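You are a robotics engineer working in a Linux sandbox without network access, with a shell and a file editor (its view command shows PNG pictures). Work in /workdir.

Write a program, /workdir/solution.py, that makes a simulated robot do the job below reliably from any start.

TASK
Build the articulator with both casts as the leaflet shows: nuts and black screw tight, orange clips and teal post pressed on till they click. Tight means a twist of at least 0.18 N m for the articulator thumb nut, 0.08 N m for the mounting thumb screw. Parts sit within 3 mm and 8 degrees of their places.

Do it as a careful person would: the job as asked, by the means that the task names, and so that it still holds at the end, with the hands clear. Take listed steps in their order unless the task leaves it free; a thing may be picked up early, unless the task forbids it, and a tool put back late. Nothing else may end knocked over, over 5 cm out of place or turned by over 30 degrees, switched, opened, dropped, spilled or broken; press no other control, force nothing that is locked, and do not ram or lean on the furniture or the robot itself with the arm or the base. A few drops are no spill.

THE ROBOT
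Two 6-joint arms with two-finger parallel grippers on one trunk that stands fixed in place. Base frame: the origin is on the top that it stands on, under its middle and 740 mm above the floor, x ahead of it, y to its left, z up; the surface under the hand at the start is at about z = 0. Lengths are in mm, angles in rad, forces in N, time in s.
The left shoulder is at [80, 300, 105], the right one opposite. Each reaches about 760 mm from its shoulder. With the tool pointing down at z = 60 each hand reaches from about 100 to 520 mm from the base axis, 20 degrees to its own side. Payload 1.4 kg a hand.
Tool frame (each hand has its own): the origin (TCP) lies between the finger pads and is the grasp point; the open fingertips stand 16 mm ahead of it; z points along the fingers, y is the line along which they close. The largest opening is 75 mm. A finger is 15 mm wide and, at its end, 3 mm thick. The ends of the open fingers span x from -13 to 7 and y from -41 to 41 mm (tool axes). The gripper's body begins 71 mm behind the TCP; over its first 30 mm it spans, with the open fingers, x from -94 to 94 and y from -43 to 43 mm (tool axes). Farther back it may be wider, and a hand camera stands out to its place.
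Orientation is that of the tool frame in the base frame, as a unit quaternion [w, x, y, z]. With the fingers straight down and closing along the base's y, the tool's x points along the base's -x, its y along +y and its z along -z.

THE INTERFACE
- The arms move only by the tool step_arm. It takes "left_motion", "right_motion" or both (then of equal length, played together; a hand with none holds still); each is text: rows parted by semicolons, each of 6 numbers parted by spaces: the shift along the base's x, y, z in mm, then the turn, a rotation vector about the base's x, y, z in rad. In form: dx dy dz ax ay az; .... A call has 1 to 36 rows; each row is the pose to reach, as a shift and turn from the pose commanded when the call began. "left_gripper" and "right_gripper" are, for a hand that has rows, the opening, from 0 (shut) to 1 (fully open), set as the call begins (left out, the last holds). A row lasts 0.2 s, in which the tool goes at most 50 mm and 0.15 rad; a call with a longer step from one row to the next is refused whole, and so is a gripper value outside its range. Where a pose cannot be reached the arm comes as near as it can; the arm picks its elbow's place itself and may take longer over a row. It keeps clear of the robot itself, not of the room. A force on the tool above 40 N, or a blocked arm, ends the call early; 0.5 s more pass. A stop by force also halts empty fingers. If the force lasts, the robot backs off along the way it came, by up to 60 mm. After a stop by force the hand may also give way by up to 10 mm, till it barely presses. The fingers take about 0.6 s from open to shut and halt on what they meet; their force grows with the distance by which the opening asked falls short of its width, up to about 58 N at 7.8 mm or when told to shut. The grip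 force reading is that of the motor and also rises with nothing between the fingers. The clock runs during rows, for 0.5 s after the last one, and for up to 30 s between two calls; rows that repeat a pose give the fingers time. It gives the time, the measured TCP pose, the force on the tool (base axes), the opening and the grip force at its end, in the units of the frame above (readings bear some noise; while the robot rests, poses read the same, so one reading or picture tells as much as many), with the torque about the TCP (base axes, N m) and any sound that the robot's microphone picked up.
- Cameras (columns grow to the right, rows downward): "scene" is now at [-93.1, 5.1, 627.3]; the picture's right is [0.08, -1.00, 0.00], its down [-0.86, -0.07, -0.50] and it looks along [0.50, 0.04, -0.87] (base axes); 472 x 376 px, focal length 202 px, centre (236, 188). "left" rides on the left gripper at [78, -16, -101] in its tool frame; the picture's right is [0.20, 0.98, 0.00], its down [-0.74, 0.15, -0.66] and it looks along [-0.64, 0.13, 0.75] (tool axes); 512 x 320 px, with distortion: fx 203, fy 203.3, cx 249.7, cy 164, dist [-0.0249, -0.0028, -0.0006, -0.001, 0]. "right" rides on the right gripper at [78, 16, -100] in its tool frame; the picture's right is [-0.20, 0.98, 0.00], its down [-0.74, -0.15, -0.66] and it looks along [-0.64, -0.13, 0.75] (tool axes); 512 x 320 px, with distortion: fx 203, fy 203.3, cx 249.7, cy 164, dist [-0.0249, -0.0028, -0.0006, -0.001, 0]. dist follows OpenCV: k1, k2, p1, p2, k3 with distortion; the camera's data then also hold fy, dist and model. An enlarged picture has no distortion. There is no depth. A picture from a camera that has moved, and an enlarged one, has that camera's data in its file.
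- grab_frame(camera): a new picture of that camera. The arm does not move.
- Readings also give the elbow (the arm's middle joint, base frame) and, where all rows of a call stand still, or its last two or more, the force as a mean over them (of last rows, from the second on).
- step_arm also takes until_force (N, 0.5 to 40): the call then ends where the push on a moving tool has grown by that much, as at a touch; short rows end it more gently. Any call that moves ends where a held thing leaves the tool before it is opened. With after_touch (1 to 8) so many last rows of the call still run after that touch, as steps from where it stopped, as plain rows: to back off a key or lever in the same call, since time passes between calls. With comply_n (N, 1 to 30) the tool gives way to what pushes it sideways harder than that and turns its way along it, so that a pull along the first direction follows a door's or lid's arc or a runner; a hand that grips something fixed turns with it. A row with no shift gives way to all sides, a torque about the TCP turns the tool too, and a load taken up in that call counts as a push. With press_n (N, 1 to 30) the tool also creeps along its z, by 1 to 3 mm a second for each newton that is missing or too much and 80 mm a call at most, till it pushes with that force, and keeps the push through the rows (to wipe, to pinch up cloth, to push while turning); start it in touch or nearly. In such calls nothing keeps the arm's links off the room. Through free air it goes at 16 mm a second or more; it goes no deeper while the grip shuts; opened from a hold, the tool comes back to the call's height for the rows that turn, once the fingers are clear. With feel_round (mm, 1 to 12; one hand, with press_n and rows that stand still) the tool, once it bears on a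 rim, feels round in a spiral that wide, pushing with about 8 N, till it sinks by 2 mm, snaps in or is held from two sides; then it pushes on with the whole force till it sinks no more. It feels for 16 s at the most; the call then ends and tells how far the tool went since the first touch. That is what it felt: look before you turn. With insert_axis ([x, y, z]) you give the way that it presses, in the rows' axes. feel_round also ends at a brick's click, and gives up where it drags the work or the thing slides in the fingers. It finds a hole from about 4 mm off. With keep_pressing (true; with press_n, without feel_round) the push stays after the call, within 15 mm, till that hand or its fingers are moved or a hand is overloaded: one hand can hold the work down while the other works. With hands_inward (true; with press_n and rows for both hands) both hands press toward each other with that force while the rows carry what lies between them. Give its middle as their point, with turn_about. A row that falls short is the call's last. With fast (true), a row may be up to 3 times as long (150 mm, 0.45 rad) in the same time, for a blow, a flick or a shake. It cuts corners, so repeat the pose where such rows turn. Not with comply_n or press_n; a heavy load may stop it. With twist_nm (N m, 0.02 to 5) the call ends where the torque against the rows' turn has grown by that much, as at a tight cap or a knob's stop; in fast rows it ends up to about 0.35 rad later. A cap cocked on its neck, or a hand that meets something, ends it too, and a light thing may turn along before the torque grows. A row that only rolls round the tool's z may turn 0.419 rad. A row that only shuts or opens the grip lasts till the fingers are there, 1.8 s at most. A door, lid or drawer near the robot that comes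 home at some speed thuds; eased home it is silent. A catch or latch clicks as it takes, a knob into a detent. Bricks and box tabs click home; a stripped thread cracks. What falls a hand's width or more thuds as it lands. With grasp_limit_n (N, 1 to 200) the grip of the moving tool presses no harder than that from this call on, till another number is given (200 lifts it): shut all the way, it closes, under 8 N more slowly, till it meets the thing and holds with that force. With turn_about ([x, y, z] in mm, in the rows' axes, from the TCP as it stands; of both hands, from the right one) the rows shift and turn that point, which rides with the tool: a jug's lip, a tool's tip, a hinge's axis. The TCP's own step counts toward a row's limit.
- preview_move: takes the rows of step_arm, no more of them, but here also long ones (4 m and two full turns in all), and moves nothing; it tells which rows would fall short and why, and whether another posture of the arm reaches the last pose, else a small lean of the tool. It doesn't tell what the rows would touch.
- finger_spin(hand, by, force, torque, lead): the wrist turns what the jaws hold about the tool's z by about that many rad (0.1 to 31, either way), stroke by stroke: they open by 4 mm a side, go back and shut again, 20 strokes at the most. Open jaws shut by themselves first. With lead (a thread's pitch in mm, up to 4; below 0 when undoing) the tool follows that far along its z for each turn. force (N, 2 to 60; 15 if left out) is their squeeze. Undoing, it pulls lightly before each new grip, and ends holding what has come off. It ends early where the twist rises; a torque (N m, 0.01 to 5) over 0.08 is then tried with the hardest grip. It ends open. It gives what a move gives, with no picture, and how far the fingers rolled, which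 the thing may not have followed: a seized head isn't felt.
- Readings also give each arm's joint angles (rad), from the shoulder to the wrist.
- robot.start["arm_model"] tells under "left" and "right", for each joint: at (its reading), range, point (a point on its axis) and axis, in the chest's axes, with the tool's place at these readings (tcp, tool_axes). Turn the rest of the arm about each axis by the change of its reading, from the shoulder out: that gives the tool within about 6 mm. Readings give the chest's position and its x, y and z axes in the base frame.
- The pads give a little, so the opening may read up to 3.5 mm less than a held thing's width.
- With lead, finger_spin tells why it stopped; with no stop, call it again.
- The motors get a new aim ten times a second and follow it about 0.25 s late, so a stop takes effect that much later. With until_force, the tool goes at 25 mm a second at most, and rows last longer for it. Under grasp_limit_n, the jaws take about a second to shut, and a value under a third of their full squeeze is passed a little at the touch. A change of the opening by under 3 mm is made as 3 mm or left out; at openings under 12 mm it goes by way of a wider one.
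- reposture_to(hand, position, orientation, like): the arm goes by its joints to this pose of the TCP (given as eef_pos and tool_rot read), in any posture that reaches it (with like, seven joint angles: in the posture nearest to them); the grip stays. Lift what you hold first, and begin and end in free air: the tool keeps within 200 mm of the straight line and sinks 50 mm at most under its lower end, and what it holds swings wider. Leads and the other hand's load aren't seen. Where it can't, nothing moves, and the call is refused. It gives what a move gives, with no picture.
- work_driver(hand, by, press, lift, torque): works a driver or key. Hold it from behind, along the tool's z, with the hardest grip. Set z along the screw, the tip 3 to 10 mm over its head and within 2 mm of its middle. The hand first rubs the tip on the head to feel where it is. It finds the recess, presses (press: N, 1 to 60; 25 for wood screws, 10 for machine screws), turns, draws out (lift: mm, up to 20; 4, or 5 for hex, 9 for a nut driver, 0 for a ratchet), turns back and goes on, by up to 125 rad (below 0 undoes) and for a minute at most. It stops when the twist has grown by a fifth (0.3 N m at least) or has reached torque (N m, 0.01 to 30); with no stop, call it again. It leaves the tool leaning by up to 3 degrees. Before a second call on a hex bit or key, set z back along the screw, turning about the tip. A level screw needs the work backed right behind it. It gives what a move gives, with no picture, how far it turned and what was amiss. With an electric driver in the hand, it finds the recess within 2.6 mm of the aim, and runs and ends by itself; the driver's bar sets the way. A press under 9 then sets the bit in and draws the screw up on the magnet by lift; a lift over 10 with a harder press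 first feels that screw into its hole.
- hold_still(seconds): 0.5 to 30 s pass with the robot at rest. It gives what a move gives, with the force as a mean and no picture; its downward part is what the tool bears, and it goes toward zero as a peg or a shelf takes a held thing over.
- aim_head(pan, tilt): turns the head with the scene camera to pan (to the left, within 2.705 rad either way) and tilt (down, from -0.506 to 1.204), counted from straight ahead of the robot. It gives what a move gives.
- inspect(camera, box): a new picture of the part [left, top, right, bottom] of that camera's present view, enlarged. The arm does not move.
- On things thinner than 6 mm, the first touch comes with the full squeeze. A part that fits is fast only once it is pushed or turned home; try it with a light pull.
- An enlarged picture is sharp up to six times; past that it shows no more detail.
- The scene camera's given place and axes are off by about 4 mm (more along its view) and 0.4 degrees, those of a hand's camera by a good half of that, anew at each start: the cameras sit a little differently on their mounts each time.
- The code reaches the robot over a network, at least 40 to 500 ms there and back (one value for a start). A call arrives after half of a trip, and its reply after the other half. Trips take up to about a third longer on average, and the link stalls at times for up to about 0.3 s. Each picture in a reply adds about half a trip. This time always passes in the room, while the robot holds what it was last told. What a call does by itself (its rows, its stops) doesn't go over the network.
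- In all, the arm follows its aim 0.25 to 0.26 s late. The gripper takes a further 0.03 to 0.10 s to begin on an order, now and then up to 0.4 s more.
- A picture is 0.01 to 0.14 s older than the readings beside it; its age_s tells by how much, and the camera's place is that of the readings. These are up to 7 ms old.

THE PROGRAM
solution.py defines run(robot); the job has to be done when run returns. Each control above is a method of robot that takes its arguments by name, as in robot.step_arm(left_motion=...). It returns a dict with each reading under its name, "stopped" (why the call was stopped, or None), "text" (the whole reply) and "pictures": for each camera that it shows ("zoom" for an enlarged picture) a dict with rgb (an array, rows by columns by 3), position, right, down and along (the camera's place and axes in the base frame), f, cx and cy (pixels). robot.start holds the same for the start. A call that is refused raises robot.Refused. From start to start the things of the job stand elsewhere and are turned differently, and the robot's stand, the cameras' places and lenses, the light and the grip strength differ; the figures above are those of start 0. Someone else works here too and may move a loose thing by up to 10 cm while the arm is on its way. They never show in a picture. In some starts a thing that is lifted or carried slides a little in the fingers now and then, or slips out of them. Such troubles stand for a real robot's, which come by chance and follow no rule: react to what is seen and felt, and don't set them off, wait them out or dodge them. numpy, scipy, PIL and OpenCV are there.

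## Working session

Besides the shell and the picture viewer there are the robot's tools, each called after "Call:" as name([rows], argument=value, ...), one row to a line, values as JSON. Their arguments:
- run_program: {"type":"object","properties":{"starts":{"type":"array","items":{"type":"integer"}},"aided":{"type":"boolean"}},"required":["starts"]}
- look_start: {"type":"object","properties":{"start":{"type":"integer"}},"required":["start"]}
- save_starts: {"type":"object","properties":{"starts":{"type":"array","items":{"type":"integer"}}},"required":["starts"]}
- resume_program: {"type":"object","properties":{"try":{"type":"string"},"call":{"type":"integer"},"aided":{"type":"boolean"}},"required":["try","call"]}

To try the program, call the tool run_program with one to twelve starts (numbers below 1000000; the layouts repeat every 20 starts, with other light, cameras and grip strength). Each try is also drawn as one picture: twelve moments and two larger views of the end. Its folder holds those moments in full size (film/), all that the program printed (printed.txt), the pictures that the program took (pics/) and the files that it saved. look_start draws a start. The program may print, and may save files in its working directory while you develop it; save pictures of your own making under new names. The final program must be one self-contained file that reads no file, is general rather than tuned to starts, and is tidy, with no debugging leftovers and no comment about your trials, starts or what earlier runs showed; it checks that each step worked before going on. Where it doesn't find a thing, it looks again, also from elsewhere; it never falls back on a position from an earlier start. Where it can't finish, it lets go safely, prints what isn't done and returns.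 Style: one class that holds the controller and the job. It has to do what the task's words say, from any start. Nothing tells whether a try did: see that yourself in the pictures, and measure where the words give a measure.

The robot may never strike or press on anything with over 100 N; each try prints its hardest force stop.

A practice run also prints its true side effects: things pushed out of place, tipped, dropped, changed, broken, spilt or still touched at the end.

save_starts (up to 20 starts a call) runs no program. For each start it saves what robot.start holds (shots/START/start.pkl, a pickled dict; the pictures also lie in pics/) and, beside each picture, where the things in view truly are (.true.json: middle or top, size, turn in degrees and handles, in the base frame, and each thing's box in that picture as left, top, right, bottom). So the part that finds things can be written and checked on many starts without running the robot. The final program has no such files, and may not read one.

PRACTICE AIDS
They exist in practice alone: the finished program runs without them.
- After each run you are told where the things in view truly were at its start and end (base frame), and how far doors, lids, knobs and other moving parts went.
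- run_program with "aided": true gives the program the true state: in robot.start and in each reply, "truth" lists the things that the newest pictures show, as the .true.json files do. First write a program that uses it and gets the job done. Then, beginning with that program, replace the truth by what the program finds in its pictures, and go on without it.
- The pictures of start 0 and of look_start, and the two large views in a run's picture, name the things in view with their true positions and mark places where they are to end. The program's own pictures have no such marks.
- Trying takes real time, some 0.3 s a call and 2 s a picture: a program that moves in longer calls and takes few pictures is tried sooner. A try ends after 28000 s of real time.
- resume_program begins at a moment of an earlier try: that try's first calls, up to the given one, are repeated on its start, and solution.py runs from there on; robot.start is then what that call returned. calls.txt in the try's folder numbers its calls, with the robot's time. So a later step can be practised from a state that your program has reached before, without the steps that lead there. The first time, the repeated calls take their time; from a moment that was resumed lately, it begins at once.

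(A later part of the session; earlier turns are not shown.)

```bash
cd /workdir && sed -n 860,1270p solution.py
```

```text
        """Whether most of the thing's place is in sight and shows the mat."""
        solid = thing.kind.shape.solids[0]
        points = apply(self.relative(thing, view.camera)[0], 0.8 * solid.points + 0.2 * solid.points.mean(0))
        pixels = project(view, points)
        seen = in_view(view, points, pixels) & ~hidden(points, self.bodies(view, self.family(thing)))
        return seen.mean() > 0.5 and sample(self.coloured(view, MAT.colour), pixels[seen]).mean() > 0.6

    def covered(self, view, without=()):
        """The pixels that show the robot or a known thing."""
        result = np.zeros(view.rgb.shape[:2], np.uint8)
        for body, frame in self.bodies(view, without):
            for solid in body.solids:
                points = apply(frame, solid.points)
                points = points[(points[:, 2] > 10) & (norm(points[:, :2]) < 1.75 * points[:, 2])]
                if len(points) > 2:
                    cv2.fillConvexPoly(result, cv2.convexHull(np.int32(np.round(project(view, points)))), 1)
        result[[0, -1]] = result[:, [0, -1]] = 1
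        return result > 0

    def colour_map(self, view, thing):
        """1 where the picture has the thing's colour, 0 where not, and in between where that can't be told."""
        stands_in = [self.holder] if thing.kind in (PIN, SCREW) else []
        return np.where(self.covered(view, stands_in), 0.5, self.coloured(view, thing.kind.colour))

    def candidates(self, view, thing):
        """Poses on the mat in which the thing would cover pixels of its own colour, the best first."""
        its_kind, colours = thing.kind, self.colour_map(view, thing)
        solid, centre = its_kind.shape.solids[0], its_kind.shape.middle
        inner = self.random.permutation(solid.points - centre)[:60]
        inner *= np.resize([0.88, 0.88, 0.6], len(inner))[:, None]
        radius = norm(solid.vertices[:, :2] - centre[:2]).max()
        step = np.clip(radius / 8, 1.5, 4)
        to_camera = self.relative(self.mat, view.camera)[0]
        xs, ys = np.meshgrid(np.arange(-170, 170, step), np.arange(-530, 530, step))
        spots = np.c_[xs.ravel(), ys.ravel(), np.full(xs.size, its_kind.rest + centre[2])]
        seen = apply(to_camera, spots)
        pixels = project(view, seen)
        nearby = cv2.blur(np.float32(colours == 1), (1 + int(view.focal[0] / 40),) * 2)
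        spots = spots[in_view(view, seen, pixels) & (sample(nearby, pixels) > 0.15)]
        period = 2 * np.pi / max(its_kind.symmetry, 1)
        found, enough = [np.zeros((0, 5))], 0.7 - 0.02 * len(self.family(thing))
        for yaw in np.arange(0, period, step / radius) if its_kind.symmetry else [0.0]:
            offsets = apply(flat(0, 0, 0, yaw), inner)
            scores = sample(colours, project(view, apply(to_camera, spots[:, None] + offsets))).mean(1)
            found.append(np.c_[spots, np.full(len(spots), yaw), scores][scores > enough])
        found, chosen = np.vstack(found), []
        while len(found) and len(chosen) < 24:
            best = found[found[:, 4].argmax()]
            chosen.append(self.where(self.mat) @ flat(*best[:4]) @ pose(-centre))
            turned = np.abs((found[:, 3] - best[3] + period / 2) % period - period / 2)
            found = found[(norm(found[:, :2] - best[:2]) > 0.5 * radius) | (turned > 20 * DEG)]
        return self.vacant(thing, chosen)

    def vacant(self, thing, poses):
        """Those of a thing's poses in which it isn't inside another."""
        others = [(t.kind.shape, self.where(t)) for t in self.shown() if t not in (self.mat, self.holder, thing)]
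        return [where for where in poses if all(gap(thing.kind.shape, where, *other) > -3 for other in others)]

    def seek(self, view, thing):
        """Looks for an unknown thing anywhere on the mat in this view."""
        state, spread, former = self.state.copy(), self.spread.copy(), thing.anchor
        turning, family, rated = (1 if thing.kind.symmetry else 0), self.family(thing), []
        for where in self.candidates(view, thing):
            for shift, degrees in ((3, 12), (1.5, 3)):
                self.assume(thing, where, (shift, shift, 0), (0, 0, degrees * turning))
                rates = adjoint(inverse(self.where(view.camera))) @ self.locate(thing)[1]
                score = self.snap(view, family, rates, 300)
                where = self.where(thing)
            rated.append((score, where))
        for _, where in sorted(rated, key=lambda pair: -pair[0])[:2]:
            self.state, self.spread = state.copy(), spread.copy()
            self.assume(thing, where, (2, 2, 0.05), (0.05, 0.05, 3 * turning))
            points = apply(self.relative(thing, view.camera)[0], thing.kind.shape.solids[0].points)
            in_sight = in_view(view, points, project(view, points)) & ~hidden(points, self.bodies(view, family))
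            if in_sight.mean() > 0.7 and support(self.fit(view, family, self.state.copy()), family) > 0.66:
                return True
        self.state, self.spread, thing.anchor, thing.known = state, spread, former, False
        return False

    def seek_all(self, view):
        """Looks for every unknown thing that should stand upright, the large ones first so that they can't be
        taken for small ones."""
        unknown = [t for t in self.things[1:] if not (t.known or t.fallen or t.parent)]
        for thing in sorted(unknown, key=lambda t: -norm((t.kind.shape.high - t.kind.shape.low)[:2])):
            if thing.kind is not SCREW or self.holder.known:
                self.seek(view, thing)

    def find_mat(self, picture):
        """Finds the blue mat in a picture of the head's camera."""
        self.head.anchor = camera_pose(picture)
        view = make_view(picture, self.head)
        grid = np.dstack(np.meshgrid(np.arange(-320, 321, 4.0), np.arange(-720, 721, 4.0), [0.0]))
        best, level = 0.0, None
        for degrees in sorted(range(-30, 31, 2), key=abs):
            frame = flat(300, 0, MAT_TOP, degrees * DEG)
            blue = blueness(sample(view.rgb, project(view, apply(inverse(self.head.anchor) @ frame, grid))))
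            level = np.percentile(blue, 91) if level is None else level
            cover = cv2.blur(np.float32(np.abs(blue - level) < 0.07), (60, 240), borderType=cv2.BORDER_CONSTANT)
            if cover.max() > best:
                best, where = cover.max(), frame @ pose(grid[cover > cover.max() - 0.002].mean(0))
        if best < 0.3:
            return False
        self.assume(self.mat, where, (4, 12, 0), (0, 0, 1))
        self.snap(view, [self.mat], self.relative(self.mat, self.head)[1], 1500)
        self.mat.known = support(self.fit(view, [self.mat], self.state.copy()), [self.mat]) > 0.55
        if self.mat.known:
            self.mat_colour(view)
        return self.mat.known

    # ------------------------------------------------------------------ finding a part that may lie anyhow

    def remember(self, view, part):
        """Keeps with a view what is needed to look for a part in it after the camera has moved on."""
        middle, spread = part.kind.colour
        unlike = [t for t in self.things if (np.abs(np.subtract(t.kind.colour[0], middle))
                                             > 0.7 * np.add(t.kind.colour[1], spread)).any()]
        own = self.coloured(view, part.kind.colour) * (1 - self.coloured(view, WOOD))
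        view.colours = np.where(self.covered(view, unlike), 0.45, np.maximum(own, 0.4 * self.covered(view)))
        view.colours = np.float32(view.colours)
        view.back, view.bodies = inverse(self.where(view.camera)), self.bodies(view)
        return view

    @staticmethod
    def hull(views, low, high, step):
        """A grid of points between two corners, and how much the views speak for each having the wanted colour."""
        grid = np.stack(np.meshgrid(*(np.arange(a, b, step) for a, b in zip(low, high)), indexing="ij"), -1)
        votes = np.zeros(grid.shape[:3], np.float32)
        for view in views:
            points = apply(view.back, grid)
            pixels = project(view, points)
            vote = (sample(view.colours, pixels) - 0.45) * in_view(view, points, pixels)
            votes += np.minimum(vote, 2 * vote)
        return grid, np.where(grid[..., 2] > -step, votes, -1)

    def glimpse(self, views, part, near, tried):
        """The point over the table, away from those tried, that most surely has a part's colour in some views."""
        grid, votes = self.hull(views, (40, -600, 6), (480, 600, 40), 4)
        votes = uniform_filter(votes, int(np.clip(part.kind.shape.size.min() / 4, 2, 4)))
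        for point in tried:
            votes[norm(grid[..., :2] - point[:2]) < 45] = -np.inf
        return grid.reshape(-1, 3)[(votes - norm(grid - near) / 400).argmax()]

    def guesses(self, views, part, point):
        """Poses near a point in which a part would have its own colour in all views, the best first."""
        body, is_round = part.kind.shape, part.kind.grips[0][0] is None
        step, reach = np.clip(norm(body.size) / 18, 2, 3.5), norm(body.size) / 2 + 5
        low, high = np.r_[point[:2] - 55, 0], np.r_[point[:2] + 55, 140]
        grid, votes = self.hull(views, low - reach, high + reach, step)
        centres = np.flatnonzero(((grid > low) & (grid < high)).all(-1))
        rating = uniform_filter(votes, int(body.size.min() / step))
        centres = centres[np.argsort(-rating.ravel()[centres])[:int(150 + 12 * reach)]]
        inner = self.random.permutation(body.solids[0].points - body.middle)[:60]
        inner *= np.resize([0.85, 0.85, 0.55], len(inner))[:, None]
        strides, found = np.array(votes.strides) // votes.itemsize, []
        for rotation in all_round(300, [0] if is_round else np.arange(0, 360 / part.kind.symmetry, 15) * DEG):
            shares = votes.ravel()[centres[:, None] + np.int64(np.round(inner @ rotation.T / step)) @ strides].mean(1)
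            where = pose(grid.reshape(-1, 3)[centres[shares.argmax()]], rotation) @ pose(-body.middle)
            found.append((shares.max(), where))
        return [where for _, where in sorted(found, key=lambda guess: -guess[0])]

    @staticmethod
    def colour_share(views, part, where):
        """From 0 to 1: how far a part's own colour shows where it would be in some views."""
        main, shares = part.kind.shape.solids[0].points, []
        for view, inward in product(views, (0.15, 0.5)):
            points = apply(view.back @ where, main + inward * (part.kind.shape.middle - main))
            pixels = project(view, points)
            shares += list(sample(view.colours, pixels)[in_view(view, points, pixels) & ~hidden(points, view.bodies)])
        return np.sum(shares) / max(len(shares), 2 * len(main))

    def sharpen(self, views, part, where, shift, tries):
        """Fits a part's outline to some views, from a pose that is off by about shift.
        Returns the new pose, its score on edges and the number of outline points in sight."""
        body, sights = part.kind.shape, []
        deviations = np.repeat([shift, min(4 * DEG, 2.5 / body.radius) * shift], 3)
        for view in views:
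            frame = view.back @ where
            points, normals = outline(view, body, frame, view.focal[0] * body.radius / 2400)
            keep = ~hidden(points, view.bodies + [(body, frame)])
            if keep.any():
                sights.append(Record(view=view, points=points[keep], normals=normals[keep],
                                     twists=adjoint(frame @ pose(body.middle)) * deviations))
        if not sights:
            return Record(where=where, score=0.0, count=1)
        draw, score = self.climb(sights, tries, shift)
        return Record(where=where @ pose(body.middle) @ twist(draw * deviations) @ pose(-body.middle), score=score,
                      count=sum(len(sight.points) for sight in sights))

    def over_floor(self, points):
        """How high some points are over the mat, or over the table beside it."""
        points = apply(inverse(self.where(self.mat)), points)
        return points[:, 2] + MAT_TOP * (np.abs(points[:, :2]) > MAT.shape.high[:2] + 3).any(1)

    @staticmethod
    def look_alikes(its_kind):
        """The turns about a part's middle that leave its main solid where it was, or nearly."""
        body, main = its_kind.shape, its_kind.shape.solids[0]
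        spins = np.arange(0, 360 / its_kind.symmetry, 15) if its_kind.symmetry else [0]
        turns = [pose(body.middle, turn([roll * DEG, 0, 0]) @ turn([0, 0, spin * DEG])) @ pose(-body.middle)
                 for roll in (0, 90, 180, 270) for spin in spins]
        return [each for each in turns if (apply(each, main.vertices) @ main.normals.T - main.offsets).max() < 2]

    def recognise(self, views, part, point):
        """The likeliest pose of a part near a point, from views from several sides, and its score on edges."""
        poses = self.vacant(part, self.guesses(views, part, point)[:300])
        if not poses:
            return None
        for shift, tries, kept in ((2, 60, 50), (1.5, 150, 10), (0.7, 150, 1)):
            fits = [self.sharpen(views, part, where, shift, tries) for where in poses]
            poses = [fit.where for fit in sorted(fits, key=lambda fit: (0.4 - fit.score) * fit.count)[:kept]]
        rated = []
        for turned in self.look_alikes(part.kind):
            where = poses[0] @ turned
            for shift in (1.2, 0.5):
                where = self.sharpen(views, part, where, shift, 300).where
            fits = [self.sharpen([view], part, where, 0.3, 150) for view in views]
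            count = sum(fit.count for fit in fits)
            sunk = max(-self.over_floor(apply(where, part.kind.shape.points)).min() - 2, 0)
            rated.append(Record(where=where, count=count, score=sum(fit.score * fit.count for fit in fits) / count,
                                prior=2 * (lean(where) < 60 * DEG) - 3 * sunk))
        usual = 0.8 * max(fit.score for fit in rated)
        return max(rated, key=lambda fit: (fit.score - usual) * fit.count + fit.prior)

    # ------------------------------------------------------------------ looking

    def picture(self, camera):
        picture = self.call("grab_frame", camera=camera.name)["pictures"][camera.name]
        view = make_view(picture, camera)
        view.good = self.take_in(view)
        assembly = self.family(self.base)
        if self.base.known and support(view.hits, assembly, 1) < 0.55:
            seen = sum(len(view.hits.get(t.name, [])) for t in assembly)
            self.base.known = seen < 120 or self.refit(view, self.base, (6, 6, 0), (0, 0, 3))
        return view

    def enlarge(self, wide, points):
        """Takes in an enlarged picture of the part of a wide one that shows these points."""
        pixels = project(wide, apply(inverse(self.where(wide.camera)), points))
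        pixels = np.clip(pixels, 0, wide.size)
        size = wide.size * np.clip(((np.ptp(pixels, axis=0) + 12) / wide.size).max(), 1 / 6, 0.7)
        corner = np.clip((pixels.min(0) + pixels.max(0) - size) / 2, 0, wide.size - size)
        reply = self.call("inspect", camera=wide.camera.name, box=[int(v) for v in np.r_[corner, corner + size]])
        view = make_view(reply["pictures"]["zoom"], wide.camera)
        view.good = self.take_in(view)
        return view

    def look_at(self, hand, part, also=()):
        """A wide and a close look at a part, and at more points. Tells whether it is where it was thought."""
        view = self.picture(hand.camera)
        if part.known:
            view = self.enlarge(view, np.vstack([apply(self.where(part), part.kind.shape.points), *also]))
        return part.known and support(view.hits, [part]) > 0.55

    def look_around(self, hand, part, shift, degrees):
        """Searches a close picture for a part that is off by about so much. Tells whether it was found."""
        body = part.kind.shape
        around = np.vstack([apply(self.where(part), body.points) + step * norm(shift) for step in BOTH])
        return self.refit(self.enlarge(self.picture(hand.camera), around), part, shift, degrees)

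    def scan_from_head(self):
        wide, views = self.picture(self.head), []
        for y in (120, -120, -360, 360):
            corners = np.c_[box(300, 320, (0, y)), np.full(4, 20)]
            views.append(self.enlarge(wide, apply(self.where(self.mat), corners)))
            self.seek_all(views[-1])
        return views

    def lookout(self, hand, bearing, facing, radius=215):
        """A tool pose over the hand's side of the table. Both angles are degrees toward the other side."""
        bearing, facing = np.array([bearing, facing]) * (-DEG if hand.name == "left" else DEG)
        place = hand.foot.anchor[:2, 3] + radius * np.array([np.cos(bearing), np.sin(bearing)])
        return pose((*place, 170), pointing_down(facing, 0))

    def scan_from_hand(self, hand, bearing, facing):
        self.travel(hand, self.lookout(hand, bearing, facing), None if hand.held else WIDEST)
        views = [self.picture(hand.camera)]
        if not views[0].good:
            return []
        self.seek_all(views[0])
        if not all(t.known for t in self.things):
            below = box(210, 150, (0, self.relative(hand, self.mat)[0][1, 3]))
            views.append(self.enlarge(views[0], apply(self.where(self.mat), np.c_[below, np.full(4, 15)])))
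            self.seek_all(views[1])
        return views

    def survey(self):
        """Finds everything, and learns each arm's errors from a few postures."""
        for tilt in (1.05, 1.2, 0.85):
            self.call("aim_head", pan=0.0, tilt=tilt)
            if self.find_mat(self.call("grab_frame", camera="scene")["pictures"]["scene"]):
                break
        else:
            raise RuntimeError("the mat isn't in sight")
        self.scan_from_head()
        for hand in self.hands:
            for angles in ((5, 5), (45, 70), (0, 90), (-25, -90)):
                self.scan_from_hand(hand, *angles)
            self.park(hand)

    def viewpoint(self, hand, point, side, part):
        """The cost and the tool's pose of the best look at a point from the arm's side (0), or from its left or
        right (1, -1), with the fingers out of the line of sight."""
        best = np.inf, None
        for distance, tilt, degrees in product((85, 125, 170), (15, 0, 30), (100, 75, 50)):
            rotation = pointing_down(self.bearing(hand, pose(point)) + side * degrees * DEG, tilt * DEG)
            where = pose(point - rotation @ [13, 0, distance], rotation)
            cost = (distance - 85 + abs(tilt - 15) + 100 - degrees) / 5
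            if cost < best[0]:
                cost += self.awkwardness(hand, where, WIDEST, 0, part)
                best = min(best, (cost, where), key=lambda option: option[0])
        return best

    def circle_round(self, part, point):
        """Close views of a point from three sides, and the hand that took them."""
        self.assume(part, pose(point - part.kind.shape.middle), (0, 0, 0), (0, 0, 0))
        part.known, views = False, []
        plans = [(hand, [self.viewpoint(hand, point, side, part) for side in (1, 0, -1)]) for hand in self.hands]
        hand, plan = min(plans, key=lambda pair: sum(min(cost, 60) for cost, _ in pair[1]))
        self.park(self.other(hand))
        around = point + np.c_[circle(min(part.kind.shape.radius, 60) + 45, corners=8), np.zeros(8)]
        for where in (where for cost, where in plan if cost < np.inf):
            self.travel(hand, where, WIDEST)
            views.append(self.remember(self.enlarge(self.picture(hand.camera), around), part))
        return views, hand

    def examine(self, part, point):
        """Looks for a part that may lie anyhow near a point. Tells whether it was found."""
        for _ in range(3):
            views, hand = self.circle_round(part, point)
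            found = self.recognise(views, part, point) if views else None
            share = self.colour_share(views, part, found.where) if found else 0
            if share < 0.45:
                break
            aim, point = point, apply(found.where, part.kind.shape.middle)
            if share > 0.6 and found.score > 0.48 and norm((point - aim)[:2]) < 50:
                self.assume(part, found.where, (0, 0, 0), (0, 0, 0))
                self.jostle(part, 1, 0.5, 2)
                part.fallen = True
                part.known = self.look_at(hand, part) or self.look_around(hand, part, (1, 1, 1), (2, 2, 2))
                if part.known:
                    break
        return part.known

    def search(self, thing):
        """Looks for a thing from everywhere until it is found, first where it last was."""
        if thing.known:
            return
        last = np.r_[apply(self.where(self.mat if thing.anchor is None else thing), thing.kind.shape.middle)[:2], 18]
        if thing.fallen and self.examine(thing, last):
            return
        hands, views = self.hands[::1 if last[1] > 0 else -1], []
        for lookouts in (((-25, -90), (0, 90), (40, 90)), ((20, -70), (0, 0), (55, 55), (-45, -45), (-30, 60))):
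            for hand in hands:
                self.park(self.other(hand))
                for angles in lookouts:
                    views += [self.remember(view, thing) for view in self.scan_from_hand(hand, *angles)]
                    if thing.known:
                        return
            self.park(hands[1])
            views += [self.remember(view, thing) for view in self.scan_from_head()]
            tried = []
            while thing in self.parts and not thing.known and len(tried) < 5:
                tried.append(self.glimpse(views, thing, last, tried))
                self.examine(thing, tried[-1])
            if thing.known:
                return
        raise RuntimeError(f"the {thing.name} isn't to be found")

    # ------------------------------------------------------------------ moving an arm

    def other(self, hand):
        return self.hands[hand is self.hands[0]]

    @staticmethod
    def bearing(hand, where):
        away = where[:2, 3] - hand.foot.anchor[:2, 3]
        return np.arctan2(away[1], away[0])

    def solve(self, hand, goal, joints=None):
        """Readings at which the true tool comes nearest to a pose, and its miss in mm plus degrees."""
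        if joints is None:
            bearing = self.bearing(hand, goal)
            roll = (heading(goal) - bearing) % (2 * np.pi) - np.pi
            joints = [bearing * hand.axes[0, 2], 0.4, 1.4, 1.0, 1.57, roll * hand.axes[5, 2]]
            joints = np.clip(joints, hand.low, hand.high)
        last = np.inf
        for _ in range(40):
            where, _, screws, _ = self.posture(hand, joints)
            miss = np.r_[goal[:3, 3] - where[:3, 3], 20 * rotvec(goal @ inverse(where))]
            if norm(miss) < 0.01 or abs(last - norm(miss)) < 0.005 * norm(miss):
                break
            slopes = np.vstack([screws[:3] + cross(screws[3:].T, where[:3, 3]).T, 20 * screws[3:]])
            wish = slopes.T @ miss
            slopes *= ~((joints <= hand.low) & (wish < 0) | (joints >= hand.high) & (wish > 0))
            step = np.linalg.solve(slopes.T @ slopes + np.eye(6), slopes.T @ miss)
            joints = np.clip(joints + step / max(1, np.abs(step).max() / 0.4), hand.low, hand.high)
            last = norm(miss)
        return joints, norm(miss[:3]) + norm(miss[3:]) / 20 / DEG

    def drive(self, hand, postures, opening=None, rest=2, **options):
        """Takes the arm through postures, one a row or more if need be. Tells whether nothing stopped it."""
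        aims, limits = [hand.aim], np.array([48, 0.145]) * (3 if options.get("fast") else 1)
        for joints in postures + postures[-1:] * rest:
            step = inverse(self.kinematics(hand, aims[-1])[0]) @ self.kinematics(hand, joints + hand.lag)[0]
            share = (np.array([norm(step[:3, 3]), norm(rotvec(step))]) / limits).max()
            aims += list(np.linspace(aims[-1], joints + hand.lag, 2 + int(share) + int(share / 1.5))[1:])
        if opening is not None:
            options[hand.name + "_gripper"] = float(np.clip(opening / WIDEST, 0, 1))
        for first in range(1, len(aims), 36):
            origin, rows = self.kinematics(hand, hand.aim)[0], [np.zeros(6)]
            for aim in aims[first:first + 36]:
```

```bash
cd /workdir && sed -n 1270,1660p solution.py
```

```text
            for aim in aims[first:first + 36]:
                where = self.kinematics(hand, aim)[0]
                rotation = rotvec(where @ inverse(origin))
                rotation = min(rotation, rotation - 2 * np.pi * unit(rotation), key=lambda r: norm(r - rows[-1][3:]))
                rows.append(np.r_[where[:3, 3] - origin[:3, 3], rotation])
            text = "; ".join(" ".join(f"{value:.5f}" for value in row) for row in rows[1:])
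            reply = self.call("step_arm", **{hand.name + "_motion": text}, **options)
            self.forget(hand.play, PLAY)
            stopped = reply["stopped"] or any("out of reach" in key for key in reply)
            hand.aim = hand.joints + hand.lag if stopped else aim
            if hand.held and (hand.width < 2.5 or "left the tool" in str(reply["stopped"])):
                part, hand.held = hand.held, None
                self.lose(part, True)
                raise InterruptedError(f"the {part.name} slipped from the fingers")
            if stopped:
                return False
        return True

    def aimed(self, hand):
        """The posture that the arm is told to have, whatever holds it back."""
        return hand.aim - hand.lag

    def rest_free(self, hand, share=1.0):
        """Notes how far the arm trails its command while it touches nothing."""
        hand.lag = hand.lag + share * (hand.aim - self.joints(hand) - hand.lag)

    def relax(self, hand):
        self.drive(hand, [self.joints(hand)])

    def line(self, hand, joints, goals, step):
        """Postures that take the tool from where these joints have it straight from pose to pose."""
        postures = []
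        for goal in goals:
            start = self.posture(hand, joints)[0]
            shift, rotation = goal[:3, 3] - start[:3, 3], rotvec(goal @ inverse(start))
            count = 1 + int(max(norm(shift) / step, norm(rotation) / 0.1))
            for share in np.arange(1, count + 1) / count:
                where = pose(start[:3, 3] + share * shift, turn(share * rotation) @ start[:3, :3])
                joints = self.solve(hand, where, joints)[0]
                postures.append(joints)
        return postures

    def glide(self, hand, goal, step=8, **options):
        return self.drive(hand, self.line(hand, self.aimed(hand), [goal], step), **options)

    def run_up(self, hand, joints):
        """Postures that reach one with every joint turning as it will when the tool goes on down, so that
        friction leaves the same offset each time."""
        lower = self.solve(hand, up(-20) @ self.posture(hand, joints)[0], joints)[0]
        back = np.where(lower > joints - 3e-4, STICKING, -STICKING)
        return [np.clip(joints - share * back, hand.low, hand.high) for share in (1, 1, 1, 0.6, 0.3, 0.1, 0)]

    def gaps(self, hand, where, body, ignore=()):
        """Distances from the gripper with its tool at a pose, and from what it holds, to each thing."""
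        moving = [(body, where)]
        if hand.held:
            moving.append((hand.held.kind.shape, where @ self.relative(hand.held, hand)[0]))
        return np.array([min(gap(*mover, t.kind.shape, self.where(t)) for mover in moving)
                         for t in self.things if t.anchor is not None and t is not hand.held and t not in ignore])

    def self_gap(self, hand, joints, body):
        """By how much the gripper and wrist keep farther from the robot itself than it demands."""
        as_read, points, _ = self.kinematics(hand, joints)
        trunk = inverse(hand.foot.anchor)
        beside = trunk @ self.other(hand).foot.anchor
        links = arm_links(points)[:2] + [(FOOT, np.eye(4)), (FOOT, beside), (PARKED, beside), (MAST, trunk)]
        wrist = norm(apply(hand.foot.anchor, points[3:])[:, :2]).min() - 95
        return min(wrist, *(gap(body, as_read, *link) - kept for link, kept in zip(links, (15, 3, 9, 9, 9, 15))))

    def make_way(self, hand, where, joints, body, nearest, margin):
        """Shifts a tool pose outward until it is clear of the robot, and up until it is clear of all else.
        Returns its posture."""
        for _ in range(60):
            joints = self.solve(hand, where, joints)[0]
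            outward = where[:2, 3] - hand.foot.anchor[:2, 3]
            if norm(outward) < nearest or norm(outward) < 420 and self.self_gap(hand, joints, body) < margin:
                where[:2, 3] += 8 * unit(unit(outward) + [0.7, 0])
            elif where[2, 3] < 300 and self.gaps(hand, self.posture(hand, joints)[0], body).min() < 16:
                where[2, 3] += 6
            else:
                break
        return joints

    def route(self, hand, start, goal, body, margin):
        """Tool poses on a way from over one pose, round the robot and over everything else, to over another."""
        first, last = self.aimed(hand), self.solve(hand, goal)[0]
        count = 2 + int(max(norm(goal[:3, 3] - start[:3, 3]) / 25, np.abs(last - first).max() / 0.1))
        floor = MAT_TOP + 16 + (40 + hand.held.kind.tips if hand.held else 70)
        floor *= norm(goal[:2, 3] - start[:2, 3]) > 40 or norm(rotvec(goal @ inverse(start))) > 20 * DEG
        nearest = min(190, *(norm((end - hand.foot.anchor)[:2, 3]) for end in (start, goal))) - 1
        stations, postures, height = [], [first], 0.0
        for share in np.linspace(0, 1, count):
            where = self.posture(hand, first + share * (last - first))[0]
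            where[:3, 3] = start[:3, 3] + share * (goal[:3, 3] - start[:3, 3])
            where[2, 3] = max(where[2, 3], height - 24, floor)
            postures.append(self.make_way(hand, where, postures[-1], body, nearest, margin))
            stations.append(where)
            height = where[2, 3]
        heights = np.array([where[2, 3] for where in stations])
        heights = np.minimum(np.maximum.accumulate(heights), np.maximum.accumulate(heights[::-1])[::-1])
        padded = np.pad(heights, 1, "edge")
        heights = np.maximum.reduce([padded[:-2], heights, padded[2:]])
        for where, joints, height in zip(stations, postures[1:], heights):
            if height > where[2, 3]:
                where[2, 3] = height
                self.make_way(hand, where, joints, body, nearest, margin)
        return stations

    def travel(self, hand, goal, opening=None):
        """Goes up, over everything in the way and down to a pose."""
        for margin in (8, 16, 26):
            start = self.posture(hand, self.aimed(hand))[0]
            stations = self.route(hand, start, goal, self.gripper(hand, max(hand.width, opening or 0)), margin)
            leaving, arriving = (up(np.clip((station - end)[2, 3], 0, 40)) @ end
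                                 for station, end in ((stations[0], start), (stations[-1], goal)))
            if norm((stations[0] - start)[:3, 3]) > 4:
                self.drive(hand, self.line(hand, self.aimed(hand), [leaving, stations[0]], 12), rest=1)
            postures = self.line(hand, self.aimed(hand), stations[1:], 35)
            postures += postures[-1:] * 2 + self.line(hand, postures[-1], [arriving, goal], 10)
            if self.drive(hand, postures[:-1] + self.run_up(hand, postures[-1]), opening):
                self.rest_free(hand)
                return
        self.balked.append((hand, goal))
        raise InterruptedError(f"the {hand.name} arm was stopped on its way")

    def park(self, hand):
        goal = self.lookout(hand, -40, -40, 250)
        if norm((self.where(hand) - goal)[:3, 3]) > 30:
            self.travel(hand, goal)

    # ------------------------------------------------------------------ choosing a grip

    def floor_gap(self, where, body):
        corners, sag = outmost(body)
        return (self.over_floor(apply(where, corners)) - sag).min()

    def overhang(self, where, body, part):
        """How far a gripper reaches toward the leaflets behind the mat, beyond both the mat and a part."""
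        on_mat = inverse(self.where(self.mat))
        corners = apply(on_mat @ where, outmost(body)[0])
        farthest = apply(on_mat @ self.where(part), part.kind.shape.points)[:, 0].max()
        return max((corners[:, 0] - corners[:, 2] / 3).max() - max(farthest, 115), 0)

    def awkwardness(self, hand, where, opening, rise, part):
        """The cost of working with the tool at a pose, and up to rise above it; infinite if that can't be."""
        body, stretch = self.gripper(hand, opening), norm(where[:2, 3] - hand.foot.anchor[:2, 3])
        overhang = self.overhang(where, body, part)
        if overhang > 25 or self.floor_gap(where, body) < -1:
            return np.inf
        joints, miss = self.solve(hand, where)
        if miss > 0.3:
            return np.inf
        higher, miss = self.solve(hand, up(rise) @ where, joints)
        if miss > 0.3:
            return np.inf
        to_itself = min(self.self_gap(hand, joints, body), self.self_gap(hand, higher, body))
        held, hand.held = hand.held, None
        gaps = np.r_[self.gaps(hand, where, body, (part, self.mat)), to_itself + 6]
        hand.held = held
        if gaps.min() < 0.5:
            return np.inf
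        slack = np.minimum(np.minimum(joints, higher) - hand.low, hand.high - np.maximum(joints, higher))
        balks = sum(its_hand is hand and norm((failed - where)[:2, 3]) < 12
                    and norm(rotvec(failed @ inverse(where))) < 12 * DEG for its_hand, failed in self.balked)
        intrudes = norm((where - self.other(hand).foot.anchor)[:2, 3]) < 220
        return ((np.maximum(12 - gaps, 0) ** 2).sum() / 20 + 150 * (np.maximum(0.25 - slack, 0) ** 2).sum()
                + 0.3 * joints[5] ** 2 + (stretch / 350) ** 2 + overhang ** 2 / 15 + 6 * max(2 - to_itself, 0)
                + 30 * balks + 60 * intrudes)

    def to_take(self, grip, part, where):
        tool = where @ grip.tool
        if tool[2, 2] > -0.5:
            return np.inf
        return self.awkwardness(grip.hand, tool, grip.width + 10, 40, part) + 60 * tool[2, 1] ** 2

    def to_seat(self, grip, part, seat):
        return self.awkwardness(grip.hand, seat @ grip.tool, grip.width + 10, part.kind.entry + 8, part)

    @staticmethod
    def likenesses(its_kind):
        count = its_kind.symmetry or 24
        return [flat(0, 0, 0, 2 * np.pi * k / count) for k in range(count)]

    def grips(self, its_kind):
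        """Each way to hold a part, the best tilts first. Those alike but for the part's symmetry share a key."""
        for tilt in sorted((0, 5, 10, 15, 20, 25, 30, 35, 42), key=lambda t: abs(t - its_kind.tilt)):
            for direction, x, y, width in its_kind.grips:
                for degrees in range(0, 360, 15) if direction is None else [direction]:
                    rotation = pointing_down(degrees * DEG, tilt * DEG)
                    tip = np.array([x, y, its_kind.tips + 6 * np.sin(tilt * DEG)])
                    for hand in self.hands:
                        yield Record(hand=hand, tool=pose(tip - rotation @ [-1, 0, 16], rotation), width=width,
                                     cost=((tilt - its_kind.tilt) / 10) ** 2,
                                     key=(hand.name, tilt, x, degrees if its_kind.symmetry else 0))

    @staticmethod
    def pinches(its_kind, lies):
        """Each way for the fingers to close on a part: a frame in it whose y is that line, and the width."""
        body, level = its_kind.shape, np.arctan2(lies[2, 1], lies[2, 0])
        for direction, x, y, width, z in [(*grip, body.middle[2]) for grip in its_kind.grips] + its_kind.spare:
            for yaw in level + np.arange(0, 360, 15) * DEG if direction is None else [direction * DEG]:
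                yield flat(x, y, z, yaw), width
        length, _, height = body.size
        across = [(0, [0, 0, 90], length)] + [(share * length, [90, 0, 0], height) for share in (0, 0.28, -0.28)]
        for sign, (x, degrees, width) in product(BOTH, across):
            if width < 63:
                yield pose(body.middle + [x, 0, 0], turn(sign * DEG * np.array(degrees))), width

    def odd_grips(self, part, lies, slants=(0,)):
        """Each way to take a part from above however it lies, with the fingertips as low as they can go and the
        fingers askew to its faces by one of some slants, in degrees."""
        tilts = range(-180, 180, 5 if len(slants) == 1 else 10)
        for (pinch, width), tilt, slant in product(self.pinches(part.kind, lies), tilts, slants):
            rotation = pointing_down(0, tilt * DEG) @ turn([slant * DEG, 0, 0])
            tool = lies @ pinch @ pose(rotation=rotation) @ pose((1, 0, -16))
            if tool[2, 2] > -0.6 or abs(tool[2, 1]) > 0.45:
                continue
            for hand in self.hands:
                depth = min(self.floor_gap(tool, self.gripper(hand, width + 18)) - 1.2, 6)
                in_part = inverse(lies) @ raised(tool, -depth)
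                if depth > -2.5 and gap(self.gripper(hand, width + 4), in_part, part.kind.shape, np.eye(4)) > 0:
                    cost = max(2 - depth, 0) ** 2 / 3 + norm(pinch[:3, 3] - part.kind.shape.middle) / 5 + abs(slant)
                    yield Record(hand=hand, tool=in_part, width=width, tilt=tilt, cost=cost,
                                 key=(hand.name, in_part.tobytes()))

    def slanting_grips(self, part):
        """The ways to take a fallen pin or screw by its head, so that it can be brought upright in the hand."""
        for grip in self.odd_grips(part, self.where(part)):
            if abs(grip.tilt) < 65 and abs(grip.tool[2, 1]) < 0.1 and grip.width == part.kind.grips[0][3]:
                grip.cost += ((grip.tilt - 10) / 20) ** 2
                yield grip

    def choose_grip(self, part, lies, seat):
        """The best grip to take a part where it lies and put it on a seat; either pose may be None."""
        best, at_seat = Record(cost=np.inf), {}
        grips = self.slanting_grips(part) if part.fallen and not part.kind.stands else self.grips(part.kind)
        for grip in grips:
            if grip.cost + at_seat.get(grip.key, 0) >= best.cost:
                continue
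            if lies is not None:
                grip.cost += self.to_take(grip, part, lies)
            if seat is not None and grip.cost < best.cost:
                if grip.key not in at_seat:
                    at_seat[grip.key] = min(self.to_seat(grip, part, seat @ turned)
                                            for turned in self.likenesses(part.kind))
                grip.cost += at_seat[grip.key]
            if grip.cost < best.cost:
                best = grip
        return best

    def room(self, part, where):
        taken = [(t.kind.shape, self.where(t)) for t in self.things[1:] if t.anchor is not None and t is not part]
        return min(gap(part.kind.shape, where, *other) for other in taken + self.trestles)

    def free_spots(self, part, hands):
        """Places on the mat with room for a part, those that the hands reach best first."""
        spots = [self.where(self.mat) @ flat(x, y, 0) for x in range(-70, 71, 35) for y in range(-400, 401, 40)]
        spots = [spot for spot in spots if self.room(part, spot) > 24]
        return sorted(spots, key=lambda spot: sum((norm((spot - h.foot.anchor)[:2, 3]) - 280) ** 2 for h in hands))

    def to_lay(self, grip, part, where):
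        return self.to_take(grip, part, where) if self.room(part, where) > 15 else np.inf

    def changeover(self, part, seat):
        """A grip and a free pose on the mat to bring a part to, from where it is easily taken to its seat."""
        lies = self.where(part)
        first, second = self.choose_grip(part, lies, None), self.choose_grip(part, None, seat)
        best = np.inf, first, None
        if first.cost + second.cost == np.inf or not (part.kind.stands or part.fallen):
            return best
        stance = np.eye(4) if part.kind.stands else resting(part.kind.shape, lies[:3, :3])
        for spot in self.free_spots(part, (first.hand, second.hand))[:6]:
            poses = [spot @ flat(0, 0, 0, degrees * DEG) @ stance for degrees in range(0, 360, 30)]
            down, again = (np.array([self.to_lay(grip, part, where) for where in poses]) for grip in (first, second))
            alike = part.kind.symmetry or (len(poses) if part.kind.stands else 1)
            costs = first.cost + second.cost + down + np.tile(again.reshape(alike, -1).min(0), alike)
            if costs.min() < best[0]:
                best = costs.min(), first, poses[costs.argmin()]
        return best

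    def stances(self, part, grip):
        """Costs and poses in which a held part touches a floor at the origin and can be let go, with the hand
        tilted along x. It should come to rest upright, else on its side, and topple little to get there."""
        body, (corners, sag) = part.kind.shape, outmost(self.gripper(grip.hand, grip.width + 10))
        topples = np.arctan2(body.size[:2].min() / 2, body.middle[2]) * part.kind.stands
        found = []
        for tilt, roll in product(range(-60, 61, 5), (0, 45, -45)):
            where = resting(body, turn([roll * DEG, 0, 0]) @ pointing_down(0, tilt * DEG) @ grip.tool[:3, :3].T)
            slant = lean(where) / DEG
            if part.kind in (SLEEVE, WAX):
                slant = min(slant, 180 - slant)
            cost = min(40 + 1.5 * abs(slant - 90), 80 + 1.5 * (180 - slant))
            if slant * DEG < topples - 7 * DEG:
                cost = 25 * slant * DEG / topples
            if (apply(where @ grip.tool, corners)[:, 2] - sag).min() > -0.5:
                found.append((cost + abs(roll) / 4 + apply(where, body.middle)[2] / 2, where))
        return sorted(found, key=lambda stance: stance[0])

    def place_to_lay(self, part, grip, spots):
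        """The cost and pose of the best way to lay down a held part. The hand is tilted sideways if it can be,
        with room to take the part again tilted the other way."""
        best = np.inf, None
        for (cost, stance), spot, degrees in product(self.stances(part, grip)[:3], spots, (90, -90, 60, -60, 0)):
            cost += (90 - abs(degrees)) / 6
            if cost < best[0]:
                yaw = self.bearing(grip.hand, spot) + degrees * DEG
                where = spot @ flat(0, 0, 0, yaw - heading(spot)) @ stance
                cost += self.to_lay(grip, part, where)
                if cost < best[0] and lean(stance) > 60 * DEG:
                    other_way = -35 * DEG * np.sign((stance @ grip.tool)[0, 2])
                    again = pose(spot[:3, 3] + [0, 0, 25], pointing_down(yaw, other_way))
                    cost += min(self.awkwardness(grip.hand, again, grip.width + 18, 0, part), 25)
                best = min(best, (cost, where), key=lambda option: option[0])
        return best

    def turnover(self, part, slants):
        """A grip and a pose on the mat to bring a part to, so that it lies more nearly upright or at least free."""
        lies, best, options = self.where(part), (np.inf, None, None), []
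        spots = {hand.name: self.free_spots(part, [hand])[:10] for hand in self.hands}
        for grip in self.odd_grips(part, lies, slants):
            options += [(grip.cost + cost, grip) for cost, _ in self.stances(part, grip)[:1]]
        takes = []
        for least, grip in sorted(options, key=lambda option: option[0]):
            if len(takes) < 6 or least < takes[5][0]:
                grip.cost += self.to_take(grip, part, lies)
                takes = sorted(takes + [(least + grip.cost, grip)], key=lambda take: take[0])
        for least, grip in takes[:6]:
            if least < np.inf:
                cost, where = self.place_to_lay(part, grip, spots[grip.hand.name])
                best = min(best, (grip.cost + cost, grip, where), key=lambda option: option[0])
        return best

    # ------------------------------------------------------------------ taking a part

    def plan(self, part, direct):
        """A grip on a part, and the pose to lay it down in first if that grip isn't one to build it in with."""
        seat = self.seat(part)
        grip, spot = self.choose_grip(part, self.where(part), seat), None
        cost = grip.cost
        if cost > 25 and not direct:
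            detour = self.changeover(part, seat)
            if detour[0] + 10 < cost:
                cost, grip, spot = detour
        for slants in ((0,), (10, -10, 20, -20)):
            if cost == np.inf:
                cost, grip, spot = self.turnover(part, slants)
        if cost == np.inf:
            raise RuntimeError(f"no hand can take the {part.name}")
        return grip, spot

    def fetch(self, part):
        """Takes a part, if need be by way of free spots, so that it can be brought to its place."""
        detours = 0
        for _ in range(14):
            self.search(self.base)
            self.search(part)
            grip, spot = self.plan(part, detours > 3)
            if self.pick(part, grip):
                if spot is None:
                    return grip
                detours += 1
                self.set_down(part, grip, spot)
        raise RuntimeError(f"the {part.name} couldn't be taken")

    def pick(self, part, grip):
        hand, tool = grip.hand, self.where(part) @ grip.tool
        self.park(self.other(hand))
        above = apply(self.where(part), part.kind.shape.points)[:, 2].max() - apply(tool, [0, 0, 16])[2] + 20
        opening = next((opening for opening in (grip.width + 18, grip.width + 14) if self.gaps(
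            hand, tool, self.gripper(hand, opening), (part, self.mat)).min() > 2), grip.width + 10)
        self.travel(hand, raised(tool, above), opening)
        self.jostle(part, 1.5, 0, 2)
        if self.near(part, grip, 2) and self.near(part, grip, 0) and self.grasp(part, grip):
            if part.kind in (SLEEVE, ARM) and not part.fallen:
                self.trestles.append((part.kind.shape, self.where(part)))
            return True
        self.balked.append((hand, tool))
        self.look_again(hand, part)
        return False

    def look_again(self, hand, part):
        """Backs off from a part that isn't where it was thought to be, and looks for it round there."""
        self.lose(part, False)
        self.travel(hand, raised(self.where(hand), 50), WIDEST)
        if not part.fallen:
            self.seek(self.picture(hand.camera), part)

    def near(self, part, grip, height):
        """Looks at a part again, and if it is still there brings the open fingers to height over the grip."""
        self.jostle(part, 0.4, 0.1 * part.fallen, 0.5)
        if not self.look_at(grip.hand, part):
```

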